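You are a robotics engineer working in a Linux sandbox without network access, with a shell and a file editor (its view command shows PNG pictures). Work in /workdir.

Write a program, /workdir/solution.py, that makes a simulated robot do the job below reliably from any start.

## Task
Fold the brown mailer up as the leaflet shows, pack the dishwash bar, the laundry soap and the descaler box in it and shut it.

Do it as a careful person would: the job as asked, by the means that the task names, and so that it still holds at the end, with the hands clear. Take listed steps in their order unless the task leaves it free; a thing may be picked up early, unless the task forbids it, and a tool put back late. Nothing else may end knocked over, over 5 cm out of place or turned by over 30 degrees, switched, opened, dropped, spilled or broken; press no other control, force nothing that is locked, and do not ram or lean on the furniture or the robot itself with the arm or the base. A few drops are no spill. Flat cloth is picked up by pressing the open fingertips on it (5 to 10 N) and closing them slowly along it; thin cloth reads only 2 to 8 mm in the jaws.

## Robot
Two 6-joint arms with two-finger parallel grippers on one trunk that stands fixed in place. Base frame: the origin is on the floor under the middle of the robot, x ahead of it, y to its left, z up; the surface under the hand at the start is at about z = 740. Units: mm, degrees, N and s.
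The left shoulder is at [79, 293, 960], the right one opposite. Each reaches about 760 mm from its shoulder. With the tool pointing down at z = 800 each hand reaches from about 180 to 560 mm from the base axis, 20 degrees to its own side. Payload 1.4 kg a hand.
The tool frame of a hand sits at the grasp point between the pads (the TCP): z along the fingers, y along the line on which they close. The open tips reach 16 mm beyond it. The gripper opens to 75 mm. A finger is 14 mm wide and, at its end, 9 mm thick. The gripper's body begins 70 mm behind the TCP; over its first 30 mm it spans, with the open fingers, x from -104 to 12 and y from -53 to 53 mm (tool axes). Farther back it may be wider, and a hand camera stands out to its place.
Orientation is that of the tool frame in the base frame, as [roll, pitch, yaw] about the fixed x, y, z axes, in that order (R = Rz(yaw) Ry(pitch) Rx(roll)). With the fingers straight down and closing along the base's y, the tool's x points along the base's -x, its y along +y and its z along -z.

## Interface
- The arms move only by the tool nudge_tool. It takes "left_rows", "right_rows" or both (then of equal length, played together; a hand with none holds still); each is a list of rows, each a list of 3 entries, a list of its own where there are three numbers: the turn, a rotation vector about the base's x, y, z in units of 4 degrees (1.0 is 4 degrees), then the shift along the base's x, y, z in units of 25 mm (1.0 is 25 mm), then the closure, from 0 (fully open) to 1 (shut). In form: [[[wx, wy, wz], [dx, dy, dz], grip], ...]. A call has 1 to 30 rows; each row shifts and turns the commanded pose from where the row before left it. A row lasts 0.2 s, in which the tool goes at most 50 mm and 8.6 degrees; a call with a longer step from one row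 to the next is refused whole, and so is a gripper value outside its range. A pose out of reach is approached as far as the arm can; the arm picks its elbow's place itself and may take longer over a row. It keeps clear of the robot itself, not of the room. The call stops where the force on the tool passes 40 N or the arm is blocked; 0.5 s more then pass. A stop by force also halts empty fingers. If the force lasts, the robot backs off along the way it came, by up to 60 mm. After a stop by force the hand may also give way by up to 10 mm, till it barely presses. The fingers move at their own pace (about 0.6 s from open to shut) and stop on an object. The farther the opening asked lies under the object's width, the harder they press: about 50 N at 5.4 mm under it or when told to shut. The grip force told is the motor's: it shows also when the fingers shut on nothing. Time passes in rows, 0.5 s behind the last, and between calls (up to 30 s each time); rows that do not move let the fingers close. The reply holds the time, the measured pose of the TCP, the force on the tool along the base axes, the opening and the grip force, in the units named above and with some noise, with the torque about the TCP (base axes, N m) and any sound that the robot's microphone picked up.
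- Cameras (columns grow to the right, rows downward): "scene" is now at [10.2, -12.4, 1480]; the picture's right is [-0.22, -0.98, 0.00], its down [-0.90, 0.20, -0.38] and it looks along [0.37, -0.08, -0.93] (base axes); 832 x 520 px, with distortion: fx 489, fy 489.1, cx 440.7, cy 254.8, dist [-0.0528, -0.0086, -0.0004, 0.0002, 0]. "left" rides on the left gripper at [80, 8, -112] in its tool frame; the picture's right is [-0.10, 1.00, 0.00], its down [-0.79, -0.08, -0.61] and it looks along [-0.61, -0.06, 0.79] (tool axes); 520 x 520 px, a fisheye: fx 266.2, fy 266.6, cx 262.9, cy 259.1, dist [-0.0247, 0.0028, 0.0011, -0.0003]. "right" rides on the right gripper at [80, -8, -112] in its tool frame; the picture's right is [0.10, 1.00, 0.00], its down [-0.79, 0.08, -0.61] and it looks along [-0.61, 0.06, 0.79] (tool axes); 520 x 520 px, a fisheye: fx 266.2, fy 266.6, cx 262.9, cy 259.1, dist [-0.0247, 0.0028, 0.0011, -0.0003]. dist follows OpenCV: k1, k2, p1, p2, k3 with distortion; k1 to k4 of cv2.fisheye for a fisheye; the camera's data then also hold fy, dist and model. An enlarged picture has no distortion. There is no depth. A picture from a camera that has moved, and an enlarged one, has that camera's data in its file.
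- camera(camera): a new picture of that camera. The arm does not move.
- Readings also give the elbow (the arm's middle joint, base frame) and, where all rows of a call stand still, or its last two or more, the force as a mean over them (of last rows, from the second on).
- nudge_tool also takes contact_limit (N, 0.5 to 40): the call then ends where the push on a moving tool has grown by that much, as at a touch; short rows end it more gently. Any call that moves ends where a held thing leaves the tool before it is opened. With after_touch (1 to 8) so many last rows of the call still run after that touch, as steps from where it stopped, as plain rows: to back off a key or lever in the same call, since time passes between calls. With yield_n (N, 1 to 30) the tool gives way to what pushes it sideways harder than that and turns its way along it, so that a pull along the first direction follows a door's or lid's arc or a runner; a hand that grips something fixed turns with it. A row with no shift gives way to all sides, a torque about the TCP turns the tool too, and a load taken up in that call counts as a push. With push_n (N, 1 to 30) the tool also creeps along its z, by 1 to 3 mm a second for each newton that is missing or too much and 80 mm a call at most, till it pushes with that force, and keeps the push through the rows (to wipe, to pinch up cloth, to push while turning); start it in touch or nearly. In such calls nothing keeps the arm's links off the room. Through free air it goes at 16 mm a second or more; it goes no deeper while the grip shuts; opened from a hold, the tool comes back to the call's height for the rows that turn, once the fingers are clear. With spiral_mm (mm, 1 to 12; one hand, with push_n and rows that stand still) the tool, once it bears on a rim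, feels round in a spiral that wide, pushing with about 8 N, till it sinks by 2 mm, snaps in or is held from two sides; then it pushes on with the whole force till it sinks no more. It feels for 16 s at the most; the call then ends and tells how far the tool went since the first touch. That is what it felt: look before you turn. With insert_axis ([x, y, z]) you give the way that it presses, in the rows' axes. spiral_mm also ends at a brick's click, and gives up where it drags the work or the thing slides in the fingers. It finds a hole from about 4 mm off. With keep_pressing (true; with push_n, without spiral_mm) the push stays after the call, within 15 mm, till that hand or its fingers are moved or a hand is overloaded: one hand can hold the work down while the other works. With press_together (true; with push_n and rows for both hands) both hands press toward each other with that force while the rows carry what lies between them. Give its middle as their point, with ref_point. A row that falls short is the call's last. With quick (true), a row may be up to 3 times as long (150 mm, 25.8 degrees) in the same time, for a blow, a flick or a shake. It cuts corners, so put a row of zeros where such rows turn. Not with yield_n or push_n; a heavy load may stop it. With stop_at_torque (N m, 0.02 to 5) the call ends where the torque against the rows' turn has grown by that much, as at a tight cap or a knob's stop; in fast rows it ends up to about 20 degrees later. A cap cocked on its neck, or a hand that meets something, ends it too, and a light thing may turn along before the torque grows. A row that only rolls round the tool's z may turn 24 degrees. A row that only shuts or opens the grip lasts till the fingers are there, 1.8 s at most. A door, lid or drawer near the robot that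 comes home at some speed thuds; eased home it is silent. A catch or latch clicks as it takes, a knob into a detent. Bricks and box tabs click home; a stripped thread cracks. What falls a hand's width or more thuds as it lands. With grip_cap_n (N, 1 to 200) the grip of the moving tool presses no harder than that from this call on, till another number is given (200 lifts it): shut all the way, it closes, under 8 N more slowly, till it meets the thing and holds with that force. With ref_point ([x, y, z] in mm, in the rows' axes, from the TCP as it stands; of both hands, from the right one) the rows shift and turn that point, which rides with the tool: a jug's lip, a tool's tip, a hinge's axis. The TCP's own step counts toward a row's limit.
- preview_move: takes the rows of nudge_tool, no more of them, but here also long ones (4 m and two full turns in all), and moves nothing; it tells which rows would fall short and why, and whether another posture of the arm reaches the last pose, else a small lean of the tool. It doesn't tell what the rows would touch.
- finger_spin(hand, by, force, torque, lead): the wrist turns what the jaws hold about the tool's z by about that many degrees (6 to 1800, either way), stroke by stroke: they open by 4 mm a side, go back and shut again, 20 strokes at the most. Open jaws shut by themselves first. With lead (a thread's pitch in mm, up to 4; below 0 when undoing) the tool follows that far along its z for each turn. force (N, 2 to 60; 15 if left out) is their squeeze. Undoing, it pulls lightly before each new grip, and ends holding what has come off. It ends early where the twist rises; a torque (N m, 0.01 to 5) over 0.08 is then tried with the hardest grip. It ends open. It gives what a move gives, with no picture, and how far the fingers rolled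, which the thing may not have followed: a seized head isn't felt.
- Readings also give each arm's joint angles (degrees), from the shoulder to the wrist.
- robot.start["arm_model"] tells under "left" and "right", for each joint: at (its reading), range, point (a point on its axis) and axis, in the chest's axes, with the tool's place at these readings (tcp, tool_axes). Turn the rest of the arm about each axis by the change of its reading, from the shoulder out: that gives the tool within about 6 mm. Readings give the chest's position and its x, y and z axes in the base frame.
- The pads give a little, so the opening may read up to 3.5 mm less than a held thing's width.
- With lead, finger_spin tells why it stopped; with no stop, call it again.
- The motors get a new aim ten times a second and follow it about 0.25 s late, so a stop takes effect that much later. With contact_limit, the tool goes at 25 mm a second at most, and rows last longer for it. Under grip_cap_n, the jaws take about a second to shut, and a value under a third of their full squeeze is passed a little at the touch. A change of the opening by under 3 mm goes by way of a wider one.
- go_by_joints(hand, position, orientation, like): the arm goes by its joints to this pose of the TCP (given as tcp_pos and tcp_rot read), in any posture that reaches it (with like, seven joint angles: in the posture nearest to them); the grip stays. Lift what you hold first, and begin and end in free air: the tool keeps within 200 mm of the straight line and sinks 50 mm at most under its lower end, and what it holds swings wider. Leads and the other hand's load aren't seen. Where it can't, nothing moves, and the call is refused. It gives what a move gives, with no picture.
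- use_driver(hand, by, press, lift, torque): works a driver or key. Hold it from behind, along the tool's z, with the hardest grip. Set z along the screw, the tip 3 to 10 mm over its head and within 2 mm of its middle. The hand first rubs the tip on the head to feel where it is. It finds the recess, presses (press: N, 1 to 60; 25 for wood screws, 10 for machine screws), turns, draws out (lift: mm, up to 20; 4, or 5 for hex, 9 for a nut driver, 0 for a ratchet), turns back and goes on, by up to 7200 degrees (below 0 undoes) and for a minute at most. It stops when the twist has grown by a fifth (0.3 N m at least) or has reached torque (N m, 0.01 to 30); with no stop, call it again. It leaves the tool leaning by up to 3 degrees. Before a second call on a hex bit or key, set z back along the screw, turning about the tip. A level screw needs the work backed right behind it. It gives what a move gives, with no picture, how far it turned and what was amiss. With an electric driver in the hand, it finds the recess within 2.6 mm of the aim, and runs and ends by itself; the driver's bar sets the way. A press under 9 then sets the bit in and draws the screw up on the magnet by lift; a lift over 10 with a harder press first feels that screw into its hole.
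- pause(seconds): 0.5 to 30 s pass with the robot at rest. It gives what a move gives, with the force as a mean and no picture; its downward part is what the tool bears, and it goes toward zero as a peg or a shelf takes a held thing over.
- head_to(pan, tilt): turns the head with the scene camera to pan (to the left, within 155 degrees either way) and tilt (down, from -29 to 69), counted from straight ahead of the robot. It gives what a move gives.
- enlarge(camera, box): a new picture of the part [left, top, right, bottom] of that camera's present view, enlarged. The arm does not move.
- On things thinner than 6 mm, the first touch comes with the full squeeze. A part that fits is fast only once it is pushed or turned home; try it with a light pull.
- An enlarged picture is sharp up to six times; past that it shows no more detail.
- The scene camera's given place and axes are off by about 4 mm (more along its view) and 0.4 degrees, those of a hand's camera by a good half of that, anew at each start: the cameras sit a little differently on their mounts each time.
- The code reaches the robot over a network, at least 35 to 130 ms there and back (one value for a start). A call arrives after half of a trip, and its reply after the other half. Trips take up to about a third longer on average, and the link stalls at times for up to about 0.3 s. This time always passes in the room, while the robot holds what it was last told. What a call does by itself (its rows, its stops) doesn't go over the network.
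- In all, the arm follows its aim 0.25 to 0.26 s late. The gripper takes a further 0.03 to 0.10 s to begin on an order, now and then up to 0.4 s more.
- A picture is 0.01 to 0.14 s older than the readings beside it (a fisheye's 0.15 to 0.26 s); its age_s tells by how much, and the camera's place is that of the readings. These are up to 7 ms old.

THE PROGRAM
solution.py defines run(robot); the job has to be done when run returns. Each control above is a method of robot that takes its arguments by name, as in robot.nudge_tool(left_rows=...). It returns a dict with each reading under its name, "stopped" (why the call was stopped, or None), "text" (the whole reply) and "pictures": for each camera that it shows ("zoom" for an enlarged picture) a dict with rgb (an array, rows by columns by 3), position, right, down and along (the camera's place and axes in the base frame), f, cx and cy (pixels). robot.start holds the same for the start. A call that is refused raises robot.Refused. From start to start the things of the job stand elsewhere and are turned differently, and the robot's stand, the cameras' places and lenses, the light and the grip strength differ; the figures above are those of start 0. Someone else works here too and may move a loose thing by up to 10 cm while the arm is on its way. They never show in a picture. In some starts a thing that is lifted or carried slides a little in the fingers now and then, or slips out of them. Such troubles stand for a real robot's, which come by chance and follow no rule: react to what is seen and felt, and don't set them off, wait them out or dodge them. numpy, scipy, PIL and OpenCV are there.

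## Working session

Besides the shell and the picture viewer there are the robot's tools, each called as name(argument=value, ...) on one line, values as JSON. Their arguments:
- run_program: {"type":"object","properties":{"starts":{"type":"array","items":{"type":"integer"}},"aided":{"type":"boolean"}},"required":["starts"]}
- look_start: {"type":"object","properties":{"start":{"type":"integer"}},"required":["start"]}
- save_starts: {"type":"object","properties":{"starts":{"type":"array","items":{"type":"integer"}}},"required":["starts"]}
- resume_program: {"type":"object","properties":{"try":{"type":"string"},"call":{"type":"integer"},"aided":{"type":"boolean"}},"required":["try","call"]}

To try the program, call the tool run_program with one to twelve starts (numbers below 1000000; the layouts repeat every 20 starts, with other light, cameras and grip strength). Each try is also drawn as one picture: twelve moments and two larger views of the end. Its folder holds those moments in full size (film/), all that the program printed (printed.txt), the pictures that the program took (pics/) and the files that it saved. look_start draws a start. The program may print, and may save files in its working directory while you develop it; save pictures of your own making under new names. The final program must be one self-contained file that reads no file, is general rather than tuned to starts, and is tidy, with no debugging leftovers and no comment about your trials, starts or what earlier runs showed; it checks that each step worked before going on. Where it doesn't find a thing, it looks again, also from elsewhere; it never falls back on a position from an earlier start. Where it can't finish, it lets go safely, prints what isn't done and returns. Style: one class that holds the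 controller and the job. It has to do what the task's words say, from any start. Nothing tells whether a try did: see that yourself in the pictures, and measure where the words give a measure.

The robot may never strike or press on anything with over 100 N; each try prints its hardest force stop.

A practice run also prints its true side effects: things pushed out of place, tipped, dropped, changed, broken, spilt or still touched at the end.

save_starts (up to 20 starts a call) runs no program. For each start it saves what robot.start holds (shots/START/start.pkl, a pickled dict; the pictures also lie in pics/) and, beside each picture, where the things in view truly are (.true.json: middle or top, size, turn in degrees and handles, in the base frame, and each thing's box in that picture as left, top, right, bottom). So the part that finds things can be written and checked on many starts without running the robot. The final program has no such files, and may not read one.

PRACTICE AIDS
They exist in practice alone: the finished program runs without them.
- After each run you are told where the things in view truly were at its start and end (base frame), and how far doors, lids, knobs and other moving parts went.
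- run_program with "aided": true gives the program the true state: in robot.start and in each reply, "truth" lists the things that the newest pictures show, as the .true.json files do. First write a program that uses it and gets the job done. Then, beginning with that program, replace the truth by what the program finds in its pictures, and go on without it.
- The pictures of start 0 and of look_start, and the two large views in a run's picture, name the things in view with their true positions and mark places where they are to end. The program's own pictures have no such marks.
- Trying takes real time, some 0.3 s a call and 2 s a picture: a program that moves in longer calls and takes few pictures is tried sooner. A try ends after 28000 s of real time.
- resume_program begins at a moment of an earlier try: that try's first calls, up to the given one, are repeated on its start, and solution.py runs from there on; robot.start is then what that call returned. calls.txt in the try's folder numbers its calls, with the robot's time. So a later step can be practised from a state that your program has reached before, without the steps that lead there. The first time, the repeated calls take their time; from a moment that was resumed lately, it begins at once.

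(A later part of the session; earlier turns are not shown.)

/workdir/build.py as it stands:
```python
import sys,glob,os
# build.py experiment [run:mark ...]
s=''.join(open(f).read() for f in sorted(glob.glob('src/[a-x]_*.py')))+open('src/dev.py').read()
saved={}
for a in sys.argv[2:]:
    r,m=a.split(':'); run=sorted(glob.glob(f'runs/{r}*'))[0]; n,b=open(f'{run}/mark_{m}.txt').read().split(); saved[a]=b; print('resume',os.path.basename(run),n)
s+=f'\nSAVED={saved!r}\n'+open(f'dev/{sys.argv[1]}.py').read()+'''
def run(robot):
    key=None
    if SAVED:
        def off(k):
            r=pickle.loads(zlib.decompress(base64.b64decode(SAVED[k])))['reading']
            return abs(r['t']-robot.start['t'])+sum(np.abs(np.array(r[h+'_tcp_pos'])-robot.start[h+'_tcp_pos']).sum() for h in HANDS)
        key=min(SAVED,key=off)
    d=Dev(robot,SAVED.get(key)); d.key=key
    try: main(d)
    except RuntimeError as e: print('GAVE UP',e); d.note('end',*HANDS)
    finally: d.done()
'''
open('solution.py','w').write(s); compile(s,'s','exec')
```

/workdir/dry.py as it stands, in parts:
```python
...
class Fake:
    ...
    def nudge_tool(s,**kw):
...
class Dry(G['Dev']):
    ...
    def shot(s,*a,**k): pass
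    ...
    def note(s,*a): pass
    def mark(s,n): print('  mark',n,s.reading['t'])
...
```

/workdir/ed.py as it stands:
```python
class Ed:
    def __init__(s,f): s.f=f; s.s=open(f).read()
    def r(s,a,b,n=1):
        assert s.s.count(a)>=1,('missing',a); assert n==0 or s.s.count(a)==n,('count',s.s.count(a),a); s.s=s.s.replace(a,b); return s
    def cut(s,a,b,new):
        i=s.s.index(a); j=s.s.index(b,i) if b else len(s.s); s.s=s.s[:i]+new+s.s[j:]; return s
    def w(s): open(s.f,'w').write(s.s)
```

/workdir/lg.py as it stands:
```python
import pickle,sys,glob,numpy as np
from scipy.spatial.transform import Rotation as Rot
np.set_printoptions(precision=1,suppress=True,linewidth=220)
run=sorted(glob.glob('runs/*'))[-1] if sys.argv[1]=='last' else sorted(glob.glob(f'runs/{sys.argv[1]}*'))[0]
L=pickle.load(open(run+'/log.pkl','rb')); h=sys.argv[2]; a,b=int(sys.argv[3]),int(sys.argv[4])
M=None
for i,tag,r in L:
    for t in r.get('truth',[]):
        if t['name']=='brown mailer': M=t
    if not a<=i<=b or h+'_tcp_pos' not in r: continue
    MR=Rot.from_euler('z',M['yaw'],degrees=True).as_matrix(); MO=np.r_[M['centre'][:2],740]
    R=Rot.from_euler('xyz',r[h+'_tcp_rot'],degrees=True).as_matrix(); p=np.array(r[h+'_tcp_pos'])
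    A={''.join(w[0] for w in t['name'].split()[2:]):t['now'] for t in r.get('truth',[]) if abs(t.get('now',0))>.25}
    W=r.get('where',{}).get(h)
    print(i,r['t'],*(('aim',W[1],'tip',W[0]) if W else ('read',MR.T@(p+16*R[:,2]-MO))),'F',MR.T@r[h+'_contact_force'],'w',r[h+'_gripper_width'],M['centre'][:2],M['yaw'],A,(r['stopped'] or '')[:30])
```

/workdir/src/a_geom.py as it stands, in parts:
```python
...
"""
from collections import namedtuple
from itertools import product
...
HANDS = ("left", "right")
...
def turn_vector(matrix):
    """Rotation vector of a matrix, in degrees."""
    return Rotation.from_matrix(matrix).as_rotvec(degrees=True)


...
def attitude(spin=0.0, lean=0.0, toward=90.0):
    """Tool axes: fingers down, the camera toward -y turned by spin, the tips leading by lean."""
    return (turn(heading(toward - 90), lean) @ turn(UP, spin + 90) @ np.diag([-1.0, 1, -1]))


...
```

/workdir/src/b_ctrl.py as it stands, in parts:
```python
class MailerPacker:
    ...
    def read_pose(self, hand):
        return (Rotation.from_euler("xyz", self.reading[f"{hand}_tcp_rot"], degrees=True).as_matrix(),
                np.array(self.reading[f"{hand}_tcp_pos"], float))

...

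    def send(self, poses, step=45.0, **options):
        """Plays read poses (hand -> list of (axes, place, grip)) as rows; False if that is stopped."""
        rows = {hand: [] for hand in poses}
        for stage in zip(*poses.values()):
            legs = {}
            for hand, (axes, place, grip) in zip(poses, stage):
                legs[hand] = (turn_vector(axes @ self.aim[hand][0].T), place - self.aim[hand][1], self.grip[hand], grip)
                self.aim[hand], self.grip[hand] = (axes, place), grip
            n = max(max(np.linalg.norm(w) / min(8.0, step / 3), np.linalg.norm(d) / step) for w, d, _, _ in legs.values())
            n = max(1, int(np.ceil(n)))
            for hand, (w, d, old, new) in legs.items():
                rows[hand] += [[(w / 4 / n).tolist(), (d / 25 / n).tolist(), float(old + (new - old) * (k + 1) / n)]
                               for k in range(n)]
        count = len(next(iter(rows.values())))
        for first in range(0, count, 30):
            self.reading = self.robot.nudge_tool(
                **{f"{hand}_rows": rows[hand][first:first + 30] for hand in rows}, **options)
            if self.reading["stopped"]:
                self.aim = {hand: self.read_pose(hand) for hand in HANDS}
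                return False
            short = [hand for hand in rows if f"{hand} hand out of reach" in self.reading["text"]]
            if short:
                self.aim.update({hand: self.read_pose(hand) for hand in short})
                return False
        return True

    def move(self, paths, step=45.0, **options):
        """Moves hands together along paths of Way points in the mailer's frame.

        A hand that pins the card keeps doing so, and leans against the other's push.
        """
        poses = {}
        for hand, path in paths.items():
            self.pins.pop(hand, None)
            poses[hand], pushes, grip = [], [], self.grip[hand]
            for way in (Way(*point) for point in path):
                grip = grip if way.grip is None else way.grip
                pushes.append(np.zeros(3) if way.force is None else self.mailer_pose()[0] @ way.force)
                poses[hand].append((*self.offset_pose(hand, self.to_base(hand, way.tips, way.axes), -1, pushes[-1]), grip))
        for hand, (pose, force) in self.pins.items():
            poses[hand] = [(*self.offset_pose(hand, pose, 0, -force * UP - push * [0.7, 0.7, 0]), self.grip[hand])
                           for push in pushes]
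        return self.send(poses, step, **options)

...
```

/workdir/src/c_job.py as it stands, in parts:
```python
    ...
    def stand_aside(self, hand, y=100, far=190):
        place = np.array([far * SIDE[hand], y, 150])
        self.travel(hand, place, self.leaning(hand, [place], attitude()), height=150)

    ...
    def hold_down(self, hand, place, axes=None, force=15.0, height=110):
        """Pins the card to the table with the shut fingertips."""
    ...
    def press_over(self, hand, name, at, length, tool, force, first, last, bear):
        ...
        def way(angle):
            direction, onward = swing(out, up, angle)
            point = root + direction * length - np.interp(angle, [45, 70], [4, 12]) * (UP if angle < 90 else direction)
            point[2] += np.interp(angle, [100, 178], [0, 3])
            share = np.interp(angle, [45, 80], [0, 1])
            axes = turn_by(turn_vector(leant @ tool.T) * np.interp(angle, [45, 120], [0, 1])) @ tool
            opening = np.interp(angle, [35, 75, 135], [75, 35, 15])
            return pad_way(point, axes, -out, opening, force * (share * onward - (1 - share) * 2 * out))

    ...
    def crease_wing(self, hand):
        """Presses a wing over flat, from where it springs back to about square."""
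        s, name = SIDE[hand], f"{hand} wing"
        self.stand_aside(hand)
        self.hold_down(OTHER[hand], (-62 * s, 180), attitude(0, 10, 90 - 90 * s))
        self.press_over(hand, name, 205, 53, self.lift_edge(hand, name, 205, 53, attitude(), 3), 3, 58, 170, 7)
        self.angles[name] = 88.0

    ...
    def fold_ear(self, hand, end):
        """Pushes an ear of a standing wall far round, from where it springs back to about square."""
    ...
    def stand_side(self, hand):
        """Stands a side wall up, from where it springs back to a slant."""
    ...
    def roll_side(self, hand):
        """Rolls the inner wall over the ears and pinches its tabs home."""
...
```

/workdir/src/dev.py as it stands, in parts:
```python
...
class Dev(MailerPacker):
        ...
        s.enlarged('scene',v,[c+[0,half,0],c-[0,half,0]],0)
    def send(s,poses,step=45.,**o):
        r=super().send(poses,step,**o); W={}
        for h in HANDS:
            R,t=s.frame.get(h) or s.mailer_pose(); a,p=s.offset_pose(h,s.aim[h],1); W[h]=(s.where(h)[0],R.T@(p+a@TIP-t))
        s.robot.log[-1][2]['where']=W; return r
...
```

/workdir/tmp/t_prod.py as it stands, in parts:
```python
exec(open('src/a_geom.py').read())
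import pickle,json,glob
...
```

run_program(starts=[14,17], aided=true)

```text
start 14: the program ran to its end; ended at 105 s after 74 calls; force stops 0; side effects: parcel lid is still touched; parcel right dust is still touched; parcel left dust is still touched; picture: runs/053_start14/film.png
truly, at the start (base frame, mm): brown mailer middle [324.0, -141.0, 741.0], turned -85.0 degrees; dishwash bar middle [511.0, 231.0, 752.0], turned 101.0 degrees; brown mailer inside top [328.0, -141.0, 743.0], turned -85.0 degrees; laundry soap middle [428.0, 210.0, 752.0], turned 104.0 degrees; descaler box middle [346.0, 190.0, 752.0], turned 107.0 degrees; brown mailer left outer wall middle [312.0, -2.0, 741.0], turned to 0.0 degrees (shut 90.0, open 0.0); brown mailer back wall middle [422.0, -132.0, 741.0], turned to -0.0 degrees (shut 90.0, open 0.0); brown mailer front wall middle [227.0, -150.0, 741.0], turned to 0.0 degrees (shut 90.0, open 0.0); brown mailer left wall top middle [309.0, 33.0, 741.0], turned to 0.0 degrees (shut 90.0, open 0.0); brown mailer left back ear middle [409.0, 2.0, 741.0], turned to 0.0 degrees (shut 90.0, open 0.0); brown mailer left front ear middle [216.0, -15.0, 741.0], turned to -0.0 degrees (shut 90.0, open 0.0); bath cleaner card middle [246.0, 574.0, 778.0], turned -90.0 degrees; shelf divider middle [310.0, 397.0, 775.0], turned 0.0 degrees; brown mailer left inner wall middle [306.0, 67.0, 741.0], turned to 0.0 degrees (shut 90.0, open 0.0); shelf divider middle [360.0, 397.0, 775.0], turned 0.0 degrees; brown mailer right outer wall middle [336.0, -280.0, 741.0], turned to 0.0 degrees (shut 90.0, open 0.0)
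truly, at the end (base frame, mm): brown mailer middle [322.0, -126.0, 742.0], turned -65.0 degrees; dishwash bar middle [511.0, 231.0, 752.0], turned 101.0 degrees; brown mailer inside top [326.0, -125.0, 743.0], turned -65.0 degrees; laundry soap middle [428.0, 210.0, 752.0], turned 104.0 degrees; descaler box middle [346.0, 190.0, 752.0], turned 107.0 degrees; brown mailer left lid wing middle [469.0, 24.0, 751.0], turned to 156.0 degrees (shut 90.0, open 0.0); brown mailer right lid wing middle [537.0, -124.0, 763.0], turned to 112.9 degrees (shut 90.0, open 0.0); brown mailer lid middle [499.0, -45.0, 741.0], turned to 0.0 degrees (shut 90.0, open 0.0); brown mailer back wall middle [411.0, -85.0, 742.0], turned to -0.0 degrees (shut 90.0, open 0.0); brown mailer tuck flap middle [583.0, -6.0, 742.0], turned to 0.2 degrees (shut 90.0, open 0.0); brown mailer right back ear middle [467.0, -208.0, 742.0], turned to 0.1 degrees (shut 90.0, open 0.0); brown mailer left back ear middle [353.0, 37.0, 742.0], turned to 0.1 degrees (shut 90.0, open 0.0); brown mailer right outer wall middle [381.0, -253.0, 742.0], turned to 0.0 degrees (shut 90.0, open 0.0); picking tray middle [428.0, 210.0, 745.0], turned 104.0 degrees; brown mailer right wall top middle [396.0, -285.0, 742.0], turned to -0.0 degrees (shut 90.0, open 0.0); brown mailer left outer wall middle [264.0, 1.0, 742.0], turned to -0.0 degrees (shut 90.0, open 0.0)
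truly, parts that move: brown mailer left outer wall turns from 90 (shut) to 0 (open) degrees: 0 at the start, 0 to 0 on the way, -0 at the end; brown mailer back wall turns from 90 (shut) to 0 (open) degrees: -0 at the start, -0.1 to -0 on the way, -0 at the end; brown mailer front wall turns from 90 (shut) to 0 (open) degrees: 0 at the start, 0 to 0 on the way, 0 at the end; brown mailer left wall top turns from 90 (shut) to 0 (open) degrees: 0 at the start, 0 to 0 on the way, -0 at the end; brown mailer left back ear turns from 90 (shut) to 0 (open) degrees: 0 at the start, 0 to 0.1 on the way, 0.1 at the end; brown mailer left front ear turns from 90 (shut) to 0 (open) degrees: -0 at the start, -0 to -0 on the way, -0 at the end; brown mailer left inner wall turns from 90 (shut) to 0 (open) degrees: 0 at the start, 0 to 0 on the way, -0 at the end; brown mailer right outer wall turns from 90 (shut) to 0 (open) degrees: 0 at the start, 0 to 0 on the way, 0 at the end
MARK slid 30 t 40.7 [[319.0, -124.0, 742.0] -63.0  ]
   STOP 74 stopped in row 1 (left hand): the held thing left the tool; the commanded pose is now the measured one
GAVE UP the left hand was stopped on its way
74 end l:[-42.  204.6  22.7] lag[0. 0. 0.] F[-0. -1.  0.] w14.7 r:[ 57.2 177.4   3.9] lag[0. 0. 0.] F[-0. -0.  4.] w0.0 [[322.0, -126.0, 742.0] -65.0  rlw=113 llw=156]

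start 17: the program ran to its end; ended at 120 s after 93 calls; force stops 0; side effects: parcel lid is still touched; parcel left dust is still touched; picture: runs/053_start17/film.png
truly, at the start (base frame, mm): brown mailer middle [333.0, -169.0, 741.0], turned -89.0 degrees; dishwash bar middle [358.0, 175.0, 752.0], turned -110.0 degrees; brown mailer inside top [337.0, -169.0, 743.0], turned -89.0 degrees; laundry soap middle [439.0, 151.0, 752.0], turned -107.0 degrees; descaler box middle [520.0, 127.0, 752.0], turned -103.0 degrees; brown mailer back wall middle [431.0, -168.0, 741.0], turned to -0.0 degrees (shut 90.0, open 0.0); brown mailer front wall middle [235.0, -170.0, 741.0], turned to 0.0 degrees (shut 90.0, open 0.0); brown mailer right outer wall middle [334.0, -309.0, 741.0], turned to 0.0 degrees (shut 90.0, open 0.0); brown mailer right back ear middle [431.0, -303.0, 741.0], turned to 0.0 degrees (shut 90.0, open 0.0); brown mailer right wall top middle [335.0, -344.0, 741.0], turned to 0.0 degrees (shut 90.0, open 0.0); brown mailer left outer wall middle [331.0, -29.0, 741.0], turned to 0.0 degrees (shut 90.0, open 0.0); brown mailer right front ear middle [238.0, -305.0, 741.0], turned to 0.0 degrees (shut 90.0, open 0.0); brown mailer left inner wall middle [330.0, 40.0, 741.0], turned to 0.0 degrees (shut 90.0, open 0.0); brown mailer left back ear middle [428.0, -33.0, 741.0], turned to 0.0 degrees (shut 90.0, open 0.0); brown mailer lid middle [527.0, -167.0, 741.0], turned to -0.0 degrees (shut 90.0, open 0.0); brown mailer left wall top middle [331.0, 6.0, 741.0], turned to 0.0 degrees (shut 90.0, open 0.0)
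truly, at the end (base frame, mm): brown mailer middle [324.0, -199.0, 742.0], turned -65.0 degrees; dishwash bar middle [358.0, 175.0, 752.0], turned -110.0 degrees; brown mailer inside top [328.0, -197.0, 743.0], turned -65.0 degrees; laundry soap middle [439.0, 151.0, 752.0], turned -107.0 degrees; descaler box middle [520.0, 127.0, 752.0], turned -103.0 degrees; brown mailer left lid wing middle [469.0, -46.0, 755.0], turned to 145.4 degrees (shut 90.0, open 0.0); brown mailer lid middle [500.0, -116.0, 741.0], turned to 0.0 degrees (shut 90.0, open 0.0); brown mailer right lid wing middle [542.0, -202.0, 765.0], turned to 94.0 degrees (shut 90.0, open 0.0); brown mailer back wall middle [413.0, -157.0, 742.0], turned to -0.0 degrees (shut 90.0, open 0.0); brown mailer tuck flap middle [584.0, -77.0, 742.0], turned to 0.3 degrees (shut 90.0, open 0.0); brown mailer right back ear middle [469.0, -280.0, 742.0], turned to 0.2 degrees (shut 90.0, open 0.0); brown mailer left back ear middle [355.0, -36.0, 742.0], turned to 0.1 degrees (shut 90.0, open 0.0); brown mailer right outer wall middle [384.0, -326.0, 742.0], turned to 0.0 degrees (shut 90.0, open 0.0); picking tray middle [439.0, 151.0, 745.0], turned -107.0 degrees; brown mailer left outer wall middle [265.0, -72.0, 742.0], turned to 0.0 degrees (shut 90.0, open 0.0); brown mailer left wall top middle [250.0, -41.0, 742.0], turned to 0.0 degrees (shut 90.0, open 0.0)
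truly, parts that move: brown mailer back wall turns from 90 (shut) to 0 (open) degrees: -0 at the start, -0 to -0 on the way, -0 at the end; brown mailer front wall turns from 90 (shut) to 0 (open) degrees: 0 at the start, 0 to 0 on the way, 0 at the end; brown mailer right outer wall turns from 90 (shut) to 0 (open) degrees: 0 at the start, 0 to 0 on the way, 0 at the end; brown mailer right back ear turns from 90 (shut) to 0 (open) degrees: 0 at the start, 0 to 0.2 on the way, 0.2 at the end; brown mailer right wall top turns from 90 (shut) to 0 (open) degrees: 0 at the start, 0 to 0 on the way, -0 at the end; brown mailer left outer wall turns from 90 (shut) to 0 (open) degrees: 0 at the start, 0 to 0 on the way, 0 at the end; brown mailer right front ear turns from 90 (shut) to 0 (open) degrees: 0 at the start, 0 to 0 on the way, 0 at the end; brown mailer left inner wall turns from 90 (shut) to 0 (open) degrees: 0 at the start, 0 to 0 on the way, -0 at the end
MARK slid 40 t 48.9 [[320.0, -192.0, 741.0] -61.0  ]
   STOP 93 stopped in row 3 (left hand): the held thing left the tool; the commanded pose is now the measured one
GAVE UP the left hand was stopped on its way
93 end l:[-46.4 203.1  29.9] lag[0. 0. 0.] F[-2. -2.  1.] w14.6 r:[ 47.7 180.8   3.8] lag[0. 0. 0.] F[-1. -2.  1.] w0.0 [[324.0, -199.0, 742.0] -65.0  rlw=94 llw=145]
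```

```bash
cd /workdir && python3 - <<'E'
from ed import Ed
e=Ed('src/b_ctrl.py')
e.cut("    def send(self","    def move(",'''    def send(self, poses, step=45.0, restarts=3, **options):
        """Plays read poses (hand -> list of (axes, place, grip)) as rows; False if that is stopped.

        Where the robot halts only because card has slid out of the jaws, the way is taken up again.
        """
        rows, stages = {hand: [] for hand in poses}, []
        for index, stage in enumerate(zip(*poses.values())):
            legs = {}
            for hand, (axes, place, grip) in zip(poses, stage):
                legs[hand] = (turn_vector(axes @ self.aim[hand][0].T), place - self.aim[hand][1], self.grip[hand], grip)
                self.aim[hand], self.grip[hand] = (axes, place), grip
            n = max(max(np.linalg.norm(w) / min(8.0, step / 3), np.linalg.norm(d) / step) for w, d, _, _ in legs.values())
            n = max(1, int(np.ceil(n)))
            stages += [index] * n
            for hand, (w, d, old, new) in legs.items():
                rows[hand] += [[(w / 4 / n).tolist(), (d / 25 / n).tolist(), float(old + (new - old) * (k + 1) / n)]
                               for k in range(n)]
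        for first in range(0, len(stages), 30):
            self.reading = self.robot.nudge_tool(
                **{f"{hand}_rows": rows[hand][first:first + 30] for hand in rows}, **options)
            if self.reading["stopped"]:
                self.aim = {hand: self.read_pose(hand) for hand in HANDS}
                slid = re.search(r"row (\\d+).*left the tool", self.reading["stopped"])
                if not (slid and restarts):
                    return False
                row = first + int(slid[1]) - 1
                self.grip.update({hand: rows[hand][row][2] for hand in rows})
                return self.send({hand: poses[hand][stages[row]:] for hand in poses}, step, restarts - 1, **options)
            short = [hand for hand in rows if f"{hand} hand out of reach" in self.reading["text"]]
            if short:
                self.aim.update({hand: self.read_pose(hand) for hand in short})
                return False
        return True

''').w()
Ed('src/a_geom.py').r('from collections import','import re\nfrom collections import').w()
Ed('src/dev.py').r("def send(s,poses,step=45.,**o):","def send(s,poses,step=45.,restarts=3,**o):").r("super().send(poses,step,**o)","super().send(poses,step,restarts,**o)").w()
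Ed('src/c_job.py').r("[75, 35, 15]","[75, 38, 20]").r("(-62 * s, 180)","(-52 * s, 180)").w()
E
python3 build.py x1 051_start17:slid 051_start14:slid && python3 dry.py 22 && python3 build.py x1
```

```text
resume 051_start17 40
resume 051_start14 30
dry 051_start17:slid
  mark z 141.2
   DRY near (20, 'body', 'body', 0) ['raise_front_wall', 'press_over']
   DRY near (20, 'body', 'body', 0) ['raise_front_wall', 'press_over']
   DRY near (20, 'body', 'body', 0) ['raise_front_wall', 'press_over']
  mark front 182.6
  mark lears 213.8
  mark ears 247.0
  mark stood 267.8
  mark rolled 285.0
dry 051_start14:slid
  mark z 132.2
   DRY near (20, 'body', 'body', 0) ['raise_front_wall', 'press_over']
   DRY near (19, 'body', 'body', 0) ['raise_front_wall', 'press_over']
   DRY near (19, 'body', 'body', 0) ['raise_front_wall', 'press_over']
   DRY near (19, 'body', 'body', 0) ['raise_front_wall', 'press_over']
   DRY near (21, 'body', 'body', 0) ['raise_front_wall', 'press_over']
  mark front 174.0
  mark lears 205.0
  mark ears 238.0
  mark stood 258.8
  mark rolled 276.0
```

run_program(starts=[14,17], aided=true)

```text
start 14: the program ran to its end; ended at 252 s after 180 calls; force stops 1, the hardest at 40 N; side effects: parcel is still touched; picture: runs/054_start14/film.png
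truly, at the start (base frame, mm): brown mailer middle [324.0, -141.0, 741.0], turned -85.0 degrees; dishwash bar middle [511.0, 231.0, 752.0], turned 101.0 degrees; brown mailer inside top [328.0, -141.0, 743.0], turned -85.0 degrees; laundry soap middle [428.0, 210.0, 752.0], turned 104.0 degrees; descaler box middle [346.0, 190.0, 752.0], turned 107.0 degrees; brown mailer left outer wall middle [312.0, -2.0, 741.0], turned to 0.0 degrees (shut 90.0, open 0.0); brown mailer back wall middle [422.0, -132.0, 741.0], turned to -0.0 degrees (shut 90.0, open 0.0); brown mailer front wall middle [227.0, -150.0, 741.0], turned to 0.0 degrees (shut 90.0, open 0.0); brown mailer left wall top middle [309.0, 33.0, 741.0], turned to 0.0 degrees (shut 90.0, open 0.0); brown mailer left back ear middle [409.0, 2.0, 741.0], turned to 0.0 degrees (shut 90.0, open 0.0); brown mailer left front ear middle [216.0, -15.0, 741.0], turned to -0.0 degrees (shut 90.0, open 0.0); bath cleaner card middle [246.0, 574.0, 778.0], turned -90.0 degrees; shelf divider middle [310.0, 397.0, 775.0], turned 0.0 degrees; brown mailer left inner wall middle [306.0, 67.0, 741.0], turned to 0.0 degrees (shut 90.0, open 0.0); shelf divider middle [360.0, 397.0, 775.0], turned 0.0 degrees; brown mailer right outer wall middle [336.0, -280.0, 741.0], turned to 0.0 degrees (shut 90.0, open 0.0)
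truly, at the end (base frame, mm): brown mailer middle [367.0, -160.0, 741.0], turned -101.0 degrees; dishwash bar middle [511.0, 231.0, 752.0], turned 101.0 degrees; brown mailer inside top [371.0, -161.0, 743.0], turned -101.0 degrees; laundry soap middle [428.0, 210.0, 752.0], turned 104.0 degrees; brown mailer back wall middle [450.0, -176.0, 768.0], turned to 55.7 degrees (shut 90.0, open 0.0); brown mailer left outer wall middle [395.0, -22.0, 742.0], turned to 0.7 degrees (shut 90.0, open 0.0); brown mailer front wall middle [271.0, -140.0, 742.0], turned to 0.2 degrees (shut 90.0, open 0.0); brown mailer left back ear middle [476.0, -44.0, 766.0], turned to -1.4 degrees (shut 90.0, open 0.0); brown mailer left wall top middle [402.0, 12.0, 742.0], turned to -0.0 degrees (shut 90.0, open 0.0); brown mailer left front ear middle [299.0, -8.0, 742.0], turned to 0.6 degrees (shut 90.0, open 0.0); brown mailer left inner wall middle [409.0, 45.0, 743.0], turned to 0.1 degrees (shut 90.0, open 0.0); brown mailer lid middle [530.0, -193.0, 781.0], turned to -66.6 degrees (shut 90.0, open 0.0); brown mailer right outer wall middle [339.0, -297.0, 742.0], turned to 0.2 degrees (shut 90.0, open 0.0); brown mailer left lid wing middle [554.0, -101.0, 804.0], turned to 95.0 degrees (shut 90.0, open 0.0); brown mailer right back ear middle [423.0, -309.0, 766.0], turned to -1.4 degrees (shut 90.0, open 0.0); brown mailer right front ear middle [246.0, -273.0, 742.0], turned to 0.3 degrees (shut 90.0, open 0.0)
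truly, parts that move: brown mailer left outer wall turns from 90 (shut) to 0 (open) degrees: 0 at the start, 0 to 1.6 on the way, 0.7 at the end; brown mailer back wall turns from 90 (shut) to 0 (open) degrees: -0 at the start, -0.1 to 141.3 on the way, 55.7 at the end; brown mailer front wall turns from 90 (shut) to 0 (open) degrees: 0 at the start, 0 to 13.7 on the way, 0.2 at the end; brown mailer left wall top turns from 90 (shut) to 0 (open) degrees: 0 at the start, 0 to 0.4 on the way, -0 at the end; brown mailer left back ear turns from 90 (shut) to 0 (open) degrees: 0 at the start, -6.8 to 0.2 on the way, -1.4 at the end; brown mailer left front ear turns from 90 (shut) to 0 (open) degrees: -0 at the start, -0 to 1.1 on the way, 0.6 at the end; brown mailer left inner wall turns from 90 (shut) to 0 (open) degrees: 0 at the start, 0 to 0.2 on the way, 0.1 at the end; brown mailer right outer wall turns from 90 (shut) to 0 (open) degrees: 0 at the start, 0 to 0.7 on the way, 0.2 at the end
0, 741.0] -101.0  bw=56 lbe=-1 rbe=-1 rlw=87? l=-67 llw=95]
164 lift l:[-54.3 -52.1  39.8] lag[-10. -36. -13.] F[ -4. -13.  -5.] w73.5 [[359.0, -158.0, 741.0] -101.0  bw=56 lbe=-1 rbe=-1 rlw=87? l=-67 llw=95]
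166 lift sq l:[-50.  -44.7  19.1] lag[ -4. -20.  -3.] F[ -3. -10.   3.] w73.8 [[361.0, -158.0, 741.0] -101.0  bw=56 lbe=-1 rbe=-1 rlw=87? l=-67 llw=95]
167 lift l:[-53.4 -49.6  40.5] lag[ -9. -34. -13.] F[ -2. -11.  -7.] w73.8 [[360.0, -157.0, 741.0] -101.0  bw=56 lbe=-1 rbe=-1 rlw=87? l=-67 llw=95]
168 front l:[-58.5 -19.8  51.5] lag[ 3. -3.  5.] F[-1. -1.  0.] w21.3 r:[-46.1   7.7   4.1] lag[  4. -21.  12.] F[ 1. -3. 10.] w0.0 [[359.0, -157.0, 741.0] -101.0  bw=56 lbe=-1 rbe=-1 rlw=87? l=-67 llw=95]
169 front 136 l:[-58.6 -18.3  45.5] lag[ 3. -3.  3.] F[ 1. -0.  1.] w20.2 [[359.0, -157.0, 741.0] -101.0  bw=56 lbe=-1 rbe=-1 rlw=87? l=-67 llw=95]
170 front 142 l:[-60.2 -15.7  41.5] lag[ 2. -2.  4.] F[-0. -0. -0.] w20.2 [[359.0, -157.0, 741.0] -101.0  bw=56 lbe=-1 rbe=-1 rlw=87? l=-67 llw=95]
171 front 148 l:[-61.7 -14.5  35.3] lag[ 1. -2.  3.] F[-2. -3.  0.] w20.2 [[359.0, -157.0, 741.0] -101.0  bw=56 lbe=-1 rbe=-1 rlw=87? l=-67 llw=95]
172 front 154 l:[-61.8 -13.8  33. ] lag[ 2. -2.  6.] F[-3. -6.  4.] w20.2 [[359.0, -157.0, 741.0] -101.0  bw=56 lbe=-1 rbe=-1 rlw=87? l=-67 llw=95]
173 front 160 l:[-61.4 -11.8  30.3] lag[3. 0. 9.] F[-2. -7. 10.] w20.2 [[361.0, -158.0, 741.0] -101.0  bw=56 lbe=-1 rbe=-1 rlw=87? l=-67 llw=95]
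174 front 166 l:[-60.7  -9.9  26.7] lag[ 4.  2. 11.] F[ -3. -11.  12.] w20.2 [[363.0, -158.0, 741.0] -101.0  bw=56 lbe=-1 rbe=-1 rlw=87? l=-67 llw=95]
175 front 172 l:[-60.5  -9.7  24.2] lag[ 4.  3. 14.] F[ -2. -12.  15.] w20.2 [[364.0, -159.0, 741.0] -101.0  bw=56 lbe=-1 rbe=-1 rlw=87? l=-67 llw=95]
176 front 178 l:[-59.   -9.3  19.6] lag[ 6.  5. 16.] F[ -2. -13.  18.] w20.2 [[366.0, -159.0, 741.0] -101.0  bw=56 lbe=-1 rbe=-1 rlw=87? l=-67 llw=95]
   STOP 177 stopped in row 1 (left hand): the force on the tool passed its limit at 40 N (the readings are from after the stop) (hand on the other arm); the commanded pose is now the measured one
   SHORT 180 left hand out of reach, approached as far as the arm can: row 2 (row 2: the arm would meet the other arm; short by 4.0 mm and 2.0 degrees)
GAVE UP the left hand was stopped on its way
180 end l:[-79.  -94.7 147.1] lag[0. 0. 0.] F[-2. -1. -2.] w20.2 r:[-45.9  16.4   2.8] lag[  6. -23.  13.] F[-1.  1. 21.] w0.0 [[367.0, -160.0, 741.0] -101.0  bw=56 lbe=-1 rbe=-1 rlw=87? l=-67 llw=95]

start 17: the program ran to its end; ended at 193 s after 140 calls; force stops 1, the hardest at 40 N; side effects: parcel is still touched; picture: runs/054_start17/film.png
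truly, at the start (base frame, mm): brown mailer middle [333.0, -169.0, 741.0], turned -89.0 degrees; dishwash bar middle [358.0, 175.0, 752.0], turned -110.0 degrees; brown mailer inside top [337.0, -169.0, 743.0], turned -89.0 degrees; laundry soap middle [439.0, 151.0, 752.0], turned -107.0 degrees; descaler box middle [520.0, 127.0, 752.0], turned -103.0 degrees; brown mailer back wall middle [431.0, -168.0, 741.0], turned to -0.0 degrees (shut 90.0, open 0.0); brown mailer front wall middle [235.0, -170.0, 741.0], turned to 0.0 degrees (shut 90.0, open 0.0); brown mailer right outer wall middle [334.0, -309.0, 741.0], turned to 0.0 degrees (shut 90.0, open 0.0); brown mailer right back ear middle [431.0, -303.0, 741.0], turned to 0.0 degrees (shut 90.0, open 0.0); brown mailer right wall top middle [335.0, -344.0, 741.0], turned to 0.0 degrees (shut 90.0, open 0.0); brown mailer left outer wall middle [331.0, -29.0, 741.0], turned to 0.0 degrees (shut 90.0, open 0.0); brown mailer right front ear middle [238.0, -305.0, 741.0], turned to 0.0 degrees (shut 90.0, open 0.0); brown mailer left inner wall middle [330.0, 40.0, 741.0], turned to 0.0 degrees (shut 90.0, open 0.0); brown mailer left back ear middle [428.0, -33.0, 741.0], turned to 0.0 degrees (shut 90.0, open 0.0); brown mailer lid middle [527.0, -167.0, 741.0], turned to -0.0 degrees (shut 90.0, open 0.0); brown mailer left wall top middle [331.0, 6.0, 741.0], turned to 0.0 degrees (shut 90.0, open 0.0)
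truly, at the end (base frame, mm): brown mailer middle [347.0, -180.0, 741.0], turned -94.0 degrees; brown mailer inside top [351.0, -180.0, 743.0], turned -94.0 degrees; laundry soap middle [439.0, 151.0, 752.0], turned -107.0 degrees; descaler box middle [520.0, 127.0, 752.0], turned -103.0 degrees; brown mailer back wall middle [430.0, -185.0, 768.0], turned to 58.3 degrees (shut 90.0, open 0.0); brown mailer left outer wall middle [357.0, -40.0, 742.0], turned to 0.1 degrees (shut 90.0, open 0.0); brown mailer left back ear middle [439.0, -51.0, 767.0], turned to -1.2 degrees (shut 90.0, open 0.0); brown mailer front wall middle [250.0, -173.0, 750.0], turned to 15.3 degrees (shut 90.0, open 0.0); brown mailer lid middle [509.0, -191.0, 780.0], turned to -71.5 degrees (shut 90.0, open 0.0); brown mailer left wall top middle [359.0, -5.0, 742.0], turned to 0.3 degrees (shut 90.0, open 0.0); brown mailer left front ear middle [261.0, -38.0, 750.0], turned to 0.2 degrees (shut 90.0, open 0.0); brown mailer left lid wing middle [523.0, -96.0, 803.0], turned to 92.7 degrees (shut 90.0, open 0.0); brown mailer right back ear middle [420.0, -320.0, 767.0], turned to -1.2 degrees (shut 90.0, open 0.0); brown mailer right outer wall middle [337.0, -319.0, 742.0], turned to 0.2 degrees (shut 90.0, open 0.0); brown mailer left inner wall middle [362.0, 29.0, 742.0], turned to 0.1 degrees (shut 90.0, open 0.0); brown mailer right lid wing middle [509.0, -289.0, 803.0], turned to 86.9 degrees (shut 90.0, open 0.0)
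truly, parts that move: brown mailer back wall turns from 90 (shut) to 0 (open) degrees: -0 at the start, -0 to 141.5 on the way, 58.3 at the end; brown mailer front wall turns from 90 (shut) to 0 (open) degrees: 0 at the start, 0 to 27.9 on the way, 15.3 at the end; brown mailer right outer wall turns from 90 (shut) to 0 (open) degrees: 0 at the start, 0 to 0.4 on the way, 0.2 at the end; brown mailer right back ear turns from 90 (shut) to 0 (open) degrees: 0 at the start, -7.5 to 0.3 on the way, -1.2 at the end; brown mailer right wall top turns from 90 (shut) to 0 (open) degrees: 0 at the start, -0.2 to 0 on the way, -0.2 at the end; brown mailer left outer wall turns from 90 (shut) to 0 (open) degrees: 0 at the start, 0 to 1 on the way, 0.1 at the end; brown mailer right front ear turns from 90 (shut) to 0 (open) degrees: 0 at the start, 0 to 0 on the way, 0 at the end; brown mailer left inner wall turns from 90 (shut) to 0 (open) degrees: 0 at the start, 0 to 0.2 on the way, 0.1 at the end
.0] -94.0  bw=59 fw=5 rbe=-1 lbe=-1 l=-72 rlw=87? llw=93]
127 lift l:[-60.2 -77.1  31.4] lag[-11. -45. -13.] F[ -1. -11.  -1.] w74.9 [[347.0, -180.0, 741.0] -94.0  bw=59 fw=28 rbe=-1 lbe=-1 l=-72 rlw=87? llw=93]
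   STOP 128 stopped in row 2 (right hand): the force on the tool passed its limit at 40 N (the readings are from after the stop); the commanded pose is now the measured one
128 front l:[-62.4 -89.1  35.9] lag[0. 0. 0.] F[-0. -1.  0.] w50.5 r:[-47.2  25.7   6. ] lag[0. 0. 0.] F[0. 1. 7.] w0.2 [[347.0, -179.0, 741.0] -94.0  bw=58 fw=15 rbe=-1 lbe=-1 l=-72 rlw=87? llw=93]
129 front 136 l:[-61.   -9.1  41.7] lag[2. 7. 0.] F[-0. -0.  1.] w20.3 [[347.0, -179.0, 741.0] -94.0  bw=58 fw=15 rbe=-1 lbe=-1 l=-72 rlw=87? llw=93]
130 front 142 l:[-62.   -7.4  37.2] lag[1. 7. 0.] F[-0.  0. -0.] w20.3 [[347.0, -179.0, 741.0] -94.0  bw=58 fw=15 rbe=-1 lbe=-1 l=-72 rlw=87? llw=93]
131 front 148 l:[-62.6  -6.3  32.7] lag[1. 6. 1.] F[-0. -0.  0.] w20.3 [[347.0, -179.0, 741.0] -94.0  bw=58 fw=15 rbe=-1 lbe=-1 l=-72 rlw=87? llw=93]
132 front 154 l:[-62.7  -5.4  27.2] lag[2. 6. 1.] F[-2. -1.  0.] w20.3 [[347.0, -179.0, 741.0] -94.0  bw=58 fw=15 rbe=-1 lbe=-1 l=-72 rlw=87? llw=93]
133 front 160 l:[-63.4  -6.1  20.7] lag[ 1.  5. -0.] F[-3. -2.  2.] w20.3 [[347.0, -179.0, 741.0] -94.0  bw=58 fw=15 rbe=-1 lbe=-1 l=-72 rlw=87? llw=93]
134 front 166 l:[-64.4  -5.7  15.3] lag[ 1.  6. -0.] F[-2. -2.  1.] w20.3 [[347.0, -179.0, 741.0] -94.0  bw=58 fw=15 rbe=-1 lbe=-1 l=-72 rlw=87? llw=93]
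135 front 172 l:[-64.3  -6.2  11.8] lag[1. 6. 2.] F[-3. -3.  5.] w20.3 [[347.0, -179.0, 741.0] -94.0  bw=58 fw=15 rbe=-1 lbe=-1 l=-72 rlw=87? llw=93]
136 front 178 l:[-64.5  -6.2   9.7] lag[1. 7. 6.] F[-1. -4. 14.] w20.2 [[347.0, -179.0, 741.0] -94.0  bw=58 fw=15 rbe=-1 lbe=-1 l=-72 rlw=87? llw=93]
137 front 184 l:[-65.2  -6.4   8.5] lag[ 1.  8. 11.] F[-5. -7. 19.] w20.4 [[347.0, -179.0, 741.0] -94.0  bw=58 fw=15 rbe=-1 lbe=-1 l=-72 rlw=87? llw=93]
138 front 190 l:[-65.3  -6.7   7.4] lag[ 1. 10. 15.] F[-4. -9. 28.] w20.4 [[347.0, -180.0, 741.0] -94.0  bw=58 fw=15 rbe=-1 lbe=-1 l=-72 rlw=87? llw=93]
   SHORT 140 left hand out of reach, approached as far as the arm can: row 2 (row 2: the arm would meet the other arm; short by 23.0 mm and 1.0 degrees)
GAVE UP the left hand was stopped on its way
140 end l:[-58.2 -87.5 126.9] lag[0. 0. 0.] F[ 2.  1. -0.] w20.6 r:[-45.8  28.    2.7] lag[ -4. -17.  13.] F[-2.  2. 23.] w0.2 [[347.0, -180.0, 741.0] -94.0  bw=58 fw=15 rbe=-1 lbe=-1 l=-72 rlw=87? llw=93]
```

```bash
cd /workdir && grep -v "front 1" runs/054_start14/printed.txt | cut -c1-150 | head -32; python3 lg.py 054_start17 right 115 128 | cut -c1-150; python3 lg.py 054_start17 left 119 128 | cut -c1-150
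```

```text
MARK slid 30 t 43.8 [[319.0, -123.0, 742.0] -63.0  ]
MARK z 102 t 148.1 [[349.0, -144.0, 741.0] -94.0  bw=62 lbe=-1? lfe=1 rbe=-1 rlw=87 l=-72 llw=96]
  look 109 left 130 0.97 chg [-6.2  1.7  1.1 -0.2 -0.  -0.2] M [ 342.3 -145.4  -94.1] rw=88 lw=95 b=61 l=-71 f=2
112 lift sq l:[-59.9 -82.2   7.6] lag[-10. -42.  -8.] F[ 1. -9. -2.] w74.8 [[350.0, -144.0, 741.0] -95.0  bw=61 lbe=-1 lfe=1 rbe=-1 rlw=87? l=-71 llw=
113 lift l:[-60.3 -78.6  28.7] lag[-13. -44. -12.] F[ -2. -12.  -2.] w74.8 [[350.0, -144.0, 744.0] -95.0 2 bw=61 fw=14 lbe=-1 lfe=1 rbe=-1 rlw=87? l=-
115 lift sq l:[-49.4 -41.1  17.9] lag[ 0. -1.  2.] F[2. 1. 1.] w74.4 [[335.0, -148.0, 741.0] -94.0  bw=58 lbe=-1 rbe=-1 rlw=87? l=-70 llw=95]
116 lift l:[-51.  -41.1  43.2] lag[ -4. -10.  -3.] F[ 1. -3. -2.] w74.2 [[334.0, -148.0, 741.0] -94.0  bw=58 lbe=-1 rbe=-1 rlw=87? l=-70 llw=95]
  look 120 left 122 0.94 chg [-15.   -4.6   1.   -0.2   0.1   0.1] M [ 329.5 -148.5  -93.9] rw=89 lw=95 b=59 l=-72 f=2
123 lift sq l:[-60.2 -78.9   8.4] lag[-11. -40.  -7.] F[ -3. -11.  -0.] w75.0 [[339.0, -149.0, 741.0] -95.0  bw=57 lbe=-1 rbe=-1 rlw=87? l=-69 llw=95]
124 lift l:[-45.5 -33.2  46.8] lag[ 1. -3.  1.] F[ 1. -1. -1.] w74.4 [[335.0, -151.0, 741.0] -95.0  bw=57 fw=1 lbe=-1 rbe=-1 rlw=87? l=-69 llw=95]
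  look 128 left 121 0.88 chg [ 3.5  0.3  1.2 -0.2 -0.1 -1.1] M [ 331.3 -149.2  -94.9] rw=90 lw=95 b=58 l=-71 f=3
131 lift sq l:[-61.9 -81.2   8.7] lag[-12. -43. -10.] F[ -2. -12.  -1.] w75.0 [[341.0, -152.0, 741.0] -96.0  bw=56 fw=1 lbe=-1 rbe=-1 rlw=87? l=-68 ll
132 lift l:[-49.3 -36.2  49.1] lag[-2. -7. -0.] F[-0. -0.  0.] w74.5 [[338.0, -152.0, 741.0] -96.0  bw=56 lbe=-1 rbe=-1 rlw=87? l=-68 llw=95]
  look 136 left 129 0.94 chg [ 2.7 -0.6  0.2 -0.1 -0.  -1.4] M [ 332.2 -151.5  -96.2] rw=90 lw=95 b=57 l=-70 f=2
139 lift sq l:[-61.1 -79.1   8.6] lag[-13. -45. -10.] F[  0. -10.   2.] w74.8 [[344.0, -153.0, 741.0] -97.0  bw=56 lbe=-1 rbe=-1 rlw=87? l=-68 llw=95]
140 lift l:[-49.3 -37.1  46. ] lag[ -3. -12.  -3.] F[-4. -5. -1.] w74.3 [[341.0, -153.0, 741.0] -98.0  bw=56 lbe=-1 rbe=-1 rlw=87? l=-67 llw=95]
  look 144 left 124 0.97 chg [ 3.9  2.   0.2 -0.1  0.  -1.4] M [ 334.2 -151.5  -97.6] rw=90 lw=95 b=57 l=-70 f=2
147 lift sq l:[-59.4 -76.8   8.7] lag[-13. -47. -10.] F[ -4. -13.   1.] w75.1 [[349.0, -154.0, 741.0] -98.0  bw=56 lbe=-1 rbe=-1 rlw=87? l=-67 llw=95]
148 lift l:[-50.9 -40.6  43. ] lag[ -6. -19.  -7.] F[-1. -4. -3.] w74.5 [[345.0, -154.0, 741.0] -98.0  bw=56 lbe=-1 rbe=-1 rlw=87? l=-67 llw=95]
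  look 152 left 126 0.94 chg [ 6.4 -1.3  0.5 -0.2 -0.1 -0.3] M [ 339.2 -152.9  -97.9] rw=91 lw=95 b=57 l=-69 f=2
155 lift sq l:[-58.2 -74.6  11.3] lag[-11. -45. -11.] F[ -1. -12.   0.] w74.9 [[356.0, -155.0, 741.0] -100.0  bw=56 lbe=-1 rbe=-1 rlw=87? l=-67 llw=95
156 lift l:[-52.1 -44.9  44.9] lag[ -7. -24.  -9.] F[ 2. -6. -6.] w73.9 [[351.0, -155.0, 741.0] -100.0  bw=56 lbe=-1 rbe=-1 rlw=87? l=-67 llw=95]
  look 160 left 114 0.94 chg [ 7.8  0.8  0.5 -0.2 -0.  -2.1] M [ 343.7 -154.7  -99.9] rw=90 lw=95 b=57 l=-70 f=2
163 lift sq l:[-59.5 -73.6   9.4] lag[-14. -49. -13.] F[ -2. -13.   0.] w75.0 [[362.0, -158.0, 741.0] -101.0  bw=56 lbe=-1 rbe=-1 rlw=87? l=-67 llw=95
164 lift l:[-54.3 -52.1  39.8] lag[-10. -36. -13.] F[ -4. -13.  -5.] w73.5 [[359.0, -158.0, 741.0] -101.0  bw=56 lbe=-1 rbe=-1 rlw=87? l=-67 llw=95]
166 lift sq l:[-50.  -44.7  19.1] lag[ -4. -20.  -3.] F[ -3. -10.   3.] w73.8 [[361.0, -158.0, 741.0] -101.0  bw=56 lbe=-1 rbe=-1 rlw=87? l=-67 llw=95
167 lift l:[-53.4 -49.6  40.5] lag[ -9. -34. -13.] F[ -2. -11.  -7.] w73.8 [[360.0, -157.0, 741.0] -101.0  bw=56 lbe=-1 rbe=-1 rlw=87? l=-67 llw=95]
168 front l:[-58.5 -19.8  51.5] lag[ 3. -3.  5.] F[-1. -1.  0.] w21.3 r:[-46.1   7.7   4.1] lag[  4. -21.  12.] F[ 1. -3. 10.] w0.0 [[359.0, -157.0, 7
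   STOP 177 stopped in row 1 (left hand): the force on the tool passed its limit at 40 N (the readings are from after the stop) (hand on the other arm
   SHORT 180 left hand out of reach, approached as far as the arm can: row 2 (row 2: the arm would meet the other arm; short by 4.0 mm and 2.0 degrees
GAVE UP the left hand was stopped on its way
180 end l:[-79.  -94.7 147.1] lag[0. 0. 0.] F[-2. -1. -2.] w20.2 r:[-45.9  16.4   2.8] lag[  6. -23.  13.] F[-1.  1. 21.] w0.0 [[367.0, -160.0, 741.0]
115 161.1 aim [-41.6  48.5 -11.4] tip [-44.9  29.5   2.4] F [ 0.6 -0.3 21.8] w 0.2 [348.0, -180.0] -94.0 {'bw': 59.5, 'lbe': -1.3, 'low': 0.5, 'l': -7
116 164.5 aim [-41.   42.9 -10.4] tip [-44.4  29.5   2.6] F [ 0.2  0.2 20.4] w 0.2 [348.0, -180.0] -94.0 {'bw': 59.5, 'fw': 0.3, 'lbe': -1.3, 'low': 0
118 165.5 aim [-42.   45.4 -10.3] tip [-45.3  32.    2.7] F [-0.6  0.2 21.4] w 0.2 [348.0, -180.0] -94.0 {'bw': 59.5, 'fw': 0.3, 'lbe': -1.3, 'low': 0
119 166.3 aim [-42.   45.4 -10.3] tip [-45.3  32.1   2.6] F [ 0.7  0.4 20.4] w 0.2 [348.0, -180.0] -94.0 {'bw': 59.5, 'fw': 0.3, 'lbe': -1.3, 'low': 0
120 168.5 aim [-34.5  -1.2   1.5] tip [-46.3  25.1   2.9] F [-1.  10.2 19.3] w 0.2 [348.0, -180.0] -94.0 {'bw': 59.5, 'fw': 0.3, 'lbe': -1.3, 'low': 0
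121 169.7 aim [-34.5  -1.2   1.5] tip [-46.2  24.5   3. ] F [-0.   9.1 19.3] w 0.2 [347.0, -180.0] -94.0 {'bw': 59.4, 'fw': 15.0, 'lbe': -1.3, 'low': 
122 171.2 aim [-42.   45.4 -10.3] tip [-45.8  30.9   2.8] F [ 0.5  0.2 20.3] w 0.2 [347.0, -180.0] -94.0 {'bw': 59.2, 'lbe': -1.3, 'low': 0.4, 'l': -7
123 173.9 aim [-34.5  -1.2   1.5] tip [-46.1  24.5   2.9] F [-1.7  9.6 18.2] w 0.2 [347.0, -180.0] -94.0 {'bw': 59.2, 'lbe': -1.3, 'low': 0.4, 'l': -7
124 175.2 aim [-34.5  -1.2   1.5] tip [-46.1  24.5   2.9] F [-0.8 10.5 19.4] w 0.2 [347.0, -180.0] -94.0 {'bw': 59.2, 'fw': 22.8, 'lbe': -1.3, 'low': 
125 176.6 aim [-42.   45.4 -10.3] tip [-45.9  31.    2.9] F [-0.8  2.3 21.9] w 0.2 [347.0, -180.0] -94.0 {'bw': 59.2, 'fw': 4.9, 'lbe': -1.3, 'low': 0
126 179.3 aim [-34.5  -1.2   1.5] tip [-46.1  24.4   3.3] F [-0.7 10.4 17.7] w 0.2 [347.0, -180.0] -94.0 {'bw': 59.2, 'fw': 4.6, 'lbe': -1.3, 'low': 0
127 180.6 aim [-34.5  -1.2   1.5] tip [-46.1  24.4   3.3] F [-0.4  9.2 19.6] w 0.2 [347.0, -180.0] -94.0 {'bw': 59.2, 'fw': 27.9, 'lbe': -1.3, 'low': 
128 181.5 aim [-47.2  25.7   6. ] tip [-47.2  25.7   6. ] F [0.4 0.7 6.9] w 0.2 [347.0, -179.0] -94.0 {'bw': 58.3, 'fw': 15.3, 'lbe': -1.2, 'l': -71.5
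119 166.3 aim [-60.  -98.3  -2. ] tip [-61.  -97.8   4. ] F [-2.  -2.1 11.1] w 74.9 [348.0, -180.0] -94.0 {'bw': 59.5, 'fw': 0.3, 'lbe': -1.3, 'low': 
120 168.5 aim [-51.8 -40.9  13.8] tip [-62.2 -86.9   4.8] F [ -2.6 -16.2   4.2] w 74.9 [348.0, -180.0] -94.0 {'bw': 59.5, 'fw': 0.3, 'lbe': -1.3, 'low
121 169.7 aim [-49.  -35.1  38.7] tip [-62.  -81.6  23.8] F [  0.2 -10.4  -3.6] w 74.9 [347.0, -180.0] -94.0 {'bw': 59.4, 'fw': 15.0, 'lbe': -1.3, 'lo
122 171.2 aim [-60.  -98.3  26.3] tip [-60.3 -98.7  24.2] F [-2.9 -1.4  0.2] w 74.9 [347.0, -180.0] -94.0 {'bw': 59.2, 'lbe': -1.3, 'low': 0.4, 'l': -
123 173.9 aim [-51.8 -40.9  13.8] tip [-61.4 -84.2   6.1] F [ -3.1 -12.5   2.9] w 74.9 [347.0, -180.0] -94.0 {'bw': 59.2, 'lbe': -1.3, 'low': 0.4, 'l'
124 175.2 aim [-49.  -32.3  44.7] tip [-61.2 -78.8  31.3] F [  0.5 -11.2  -2.3] w 74.9 [347.0, -180.0] -94.0 {'bw': 59.2, 'fw': 22.8, 'lbe': -1.3, 'lo
125 176.6 aim [-60.  -98.3  32.3] tip [-61.  -97.9  31.4] F [-0.5  0.1 -0.9] w 74.9 [347.0, -180.0] -94.0 {'bw': 59.2, 'fw': 4.9, 'lbe': -1.3, 'low': 
126 179.3 aim [-51.8 -40.9  13.8] tip [-60.6 -84.    5.8] F [ -2.7 -12.6   5.1] w 74.9 [347.0, -180.0] -94.0 {'bw': 59.2, 'fw': 4.6, 'lbe': -1.3, 'low
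127 180.6 aim [-49.  -32.3  44.7] tip [-60.2 -77.1  31.4] F [ -1.1 -10.9  -1.1] w 74.9 [347.0, -180.0] -94.0 {'bw': 59.2, 'fw': 27.9, 'lbe': -1.3, 'lo
128 181.5 aim [-62.4 -89.1  35.9] tip [-62.4 -89.1  35.9] F [-0.1 -0.6  0.5] w 50.5 [347.0, -179.0] -94.0 {'bw': 58.3, 'fw': 15.3, 'lbe': -1.2, 'l': -
```

```bash
cd /workdir && cat > dev/x4.py <<'E'
def main(d):
    d.quiet=('touch','lift')
    d.stand_aside('right',0,230)
    d.hold_down('left',(-70,-15),attitude(0,20,30),height=140,force=18)
    d.fold_ear('right','back')
    d.mark('ears')
    d.stand_side('right'); d.mark('stood')
    d.roll_side('right'); d.note('rel','right'); d.shot((100,0,30),130); d.mark('rolled')
E
python3 build.py x4 054_start17:z && python3 dry.py 25; grep MARK runs/054_start17/printed.txt
```

```text
resume 054_start17 110
dry 054_start17:z
  mark ears 168.1
  mark stood 188.9
  mark rolled 206.1
MARK slid 38 t 49.9 [[318.0, -194.0, 741.0] -61.0  ]
MARK z 110 t 149.3 [[348.0, -180.0, 742.0] -94.0  bw=60 rbe=-1 lbe=-1? l=-72 rlw=87 llw=93]
```

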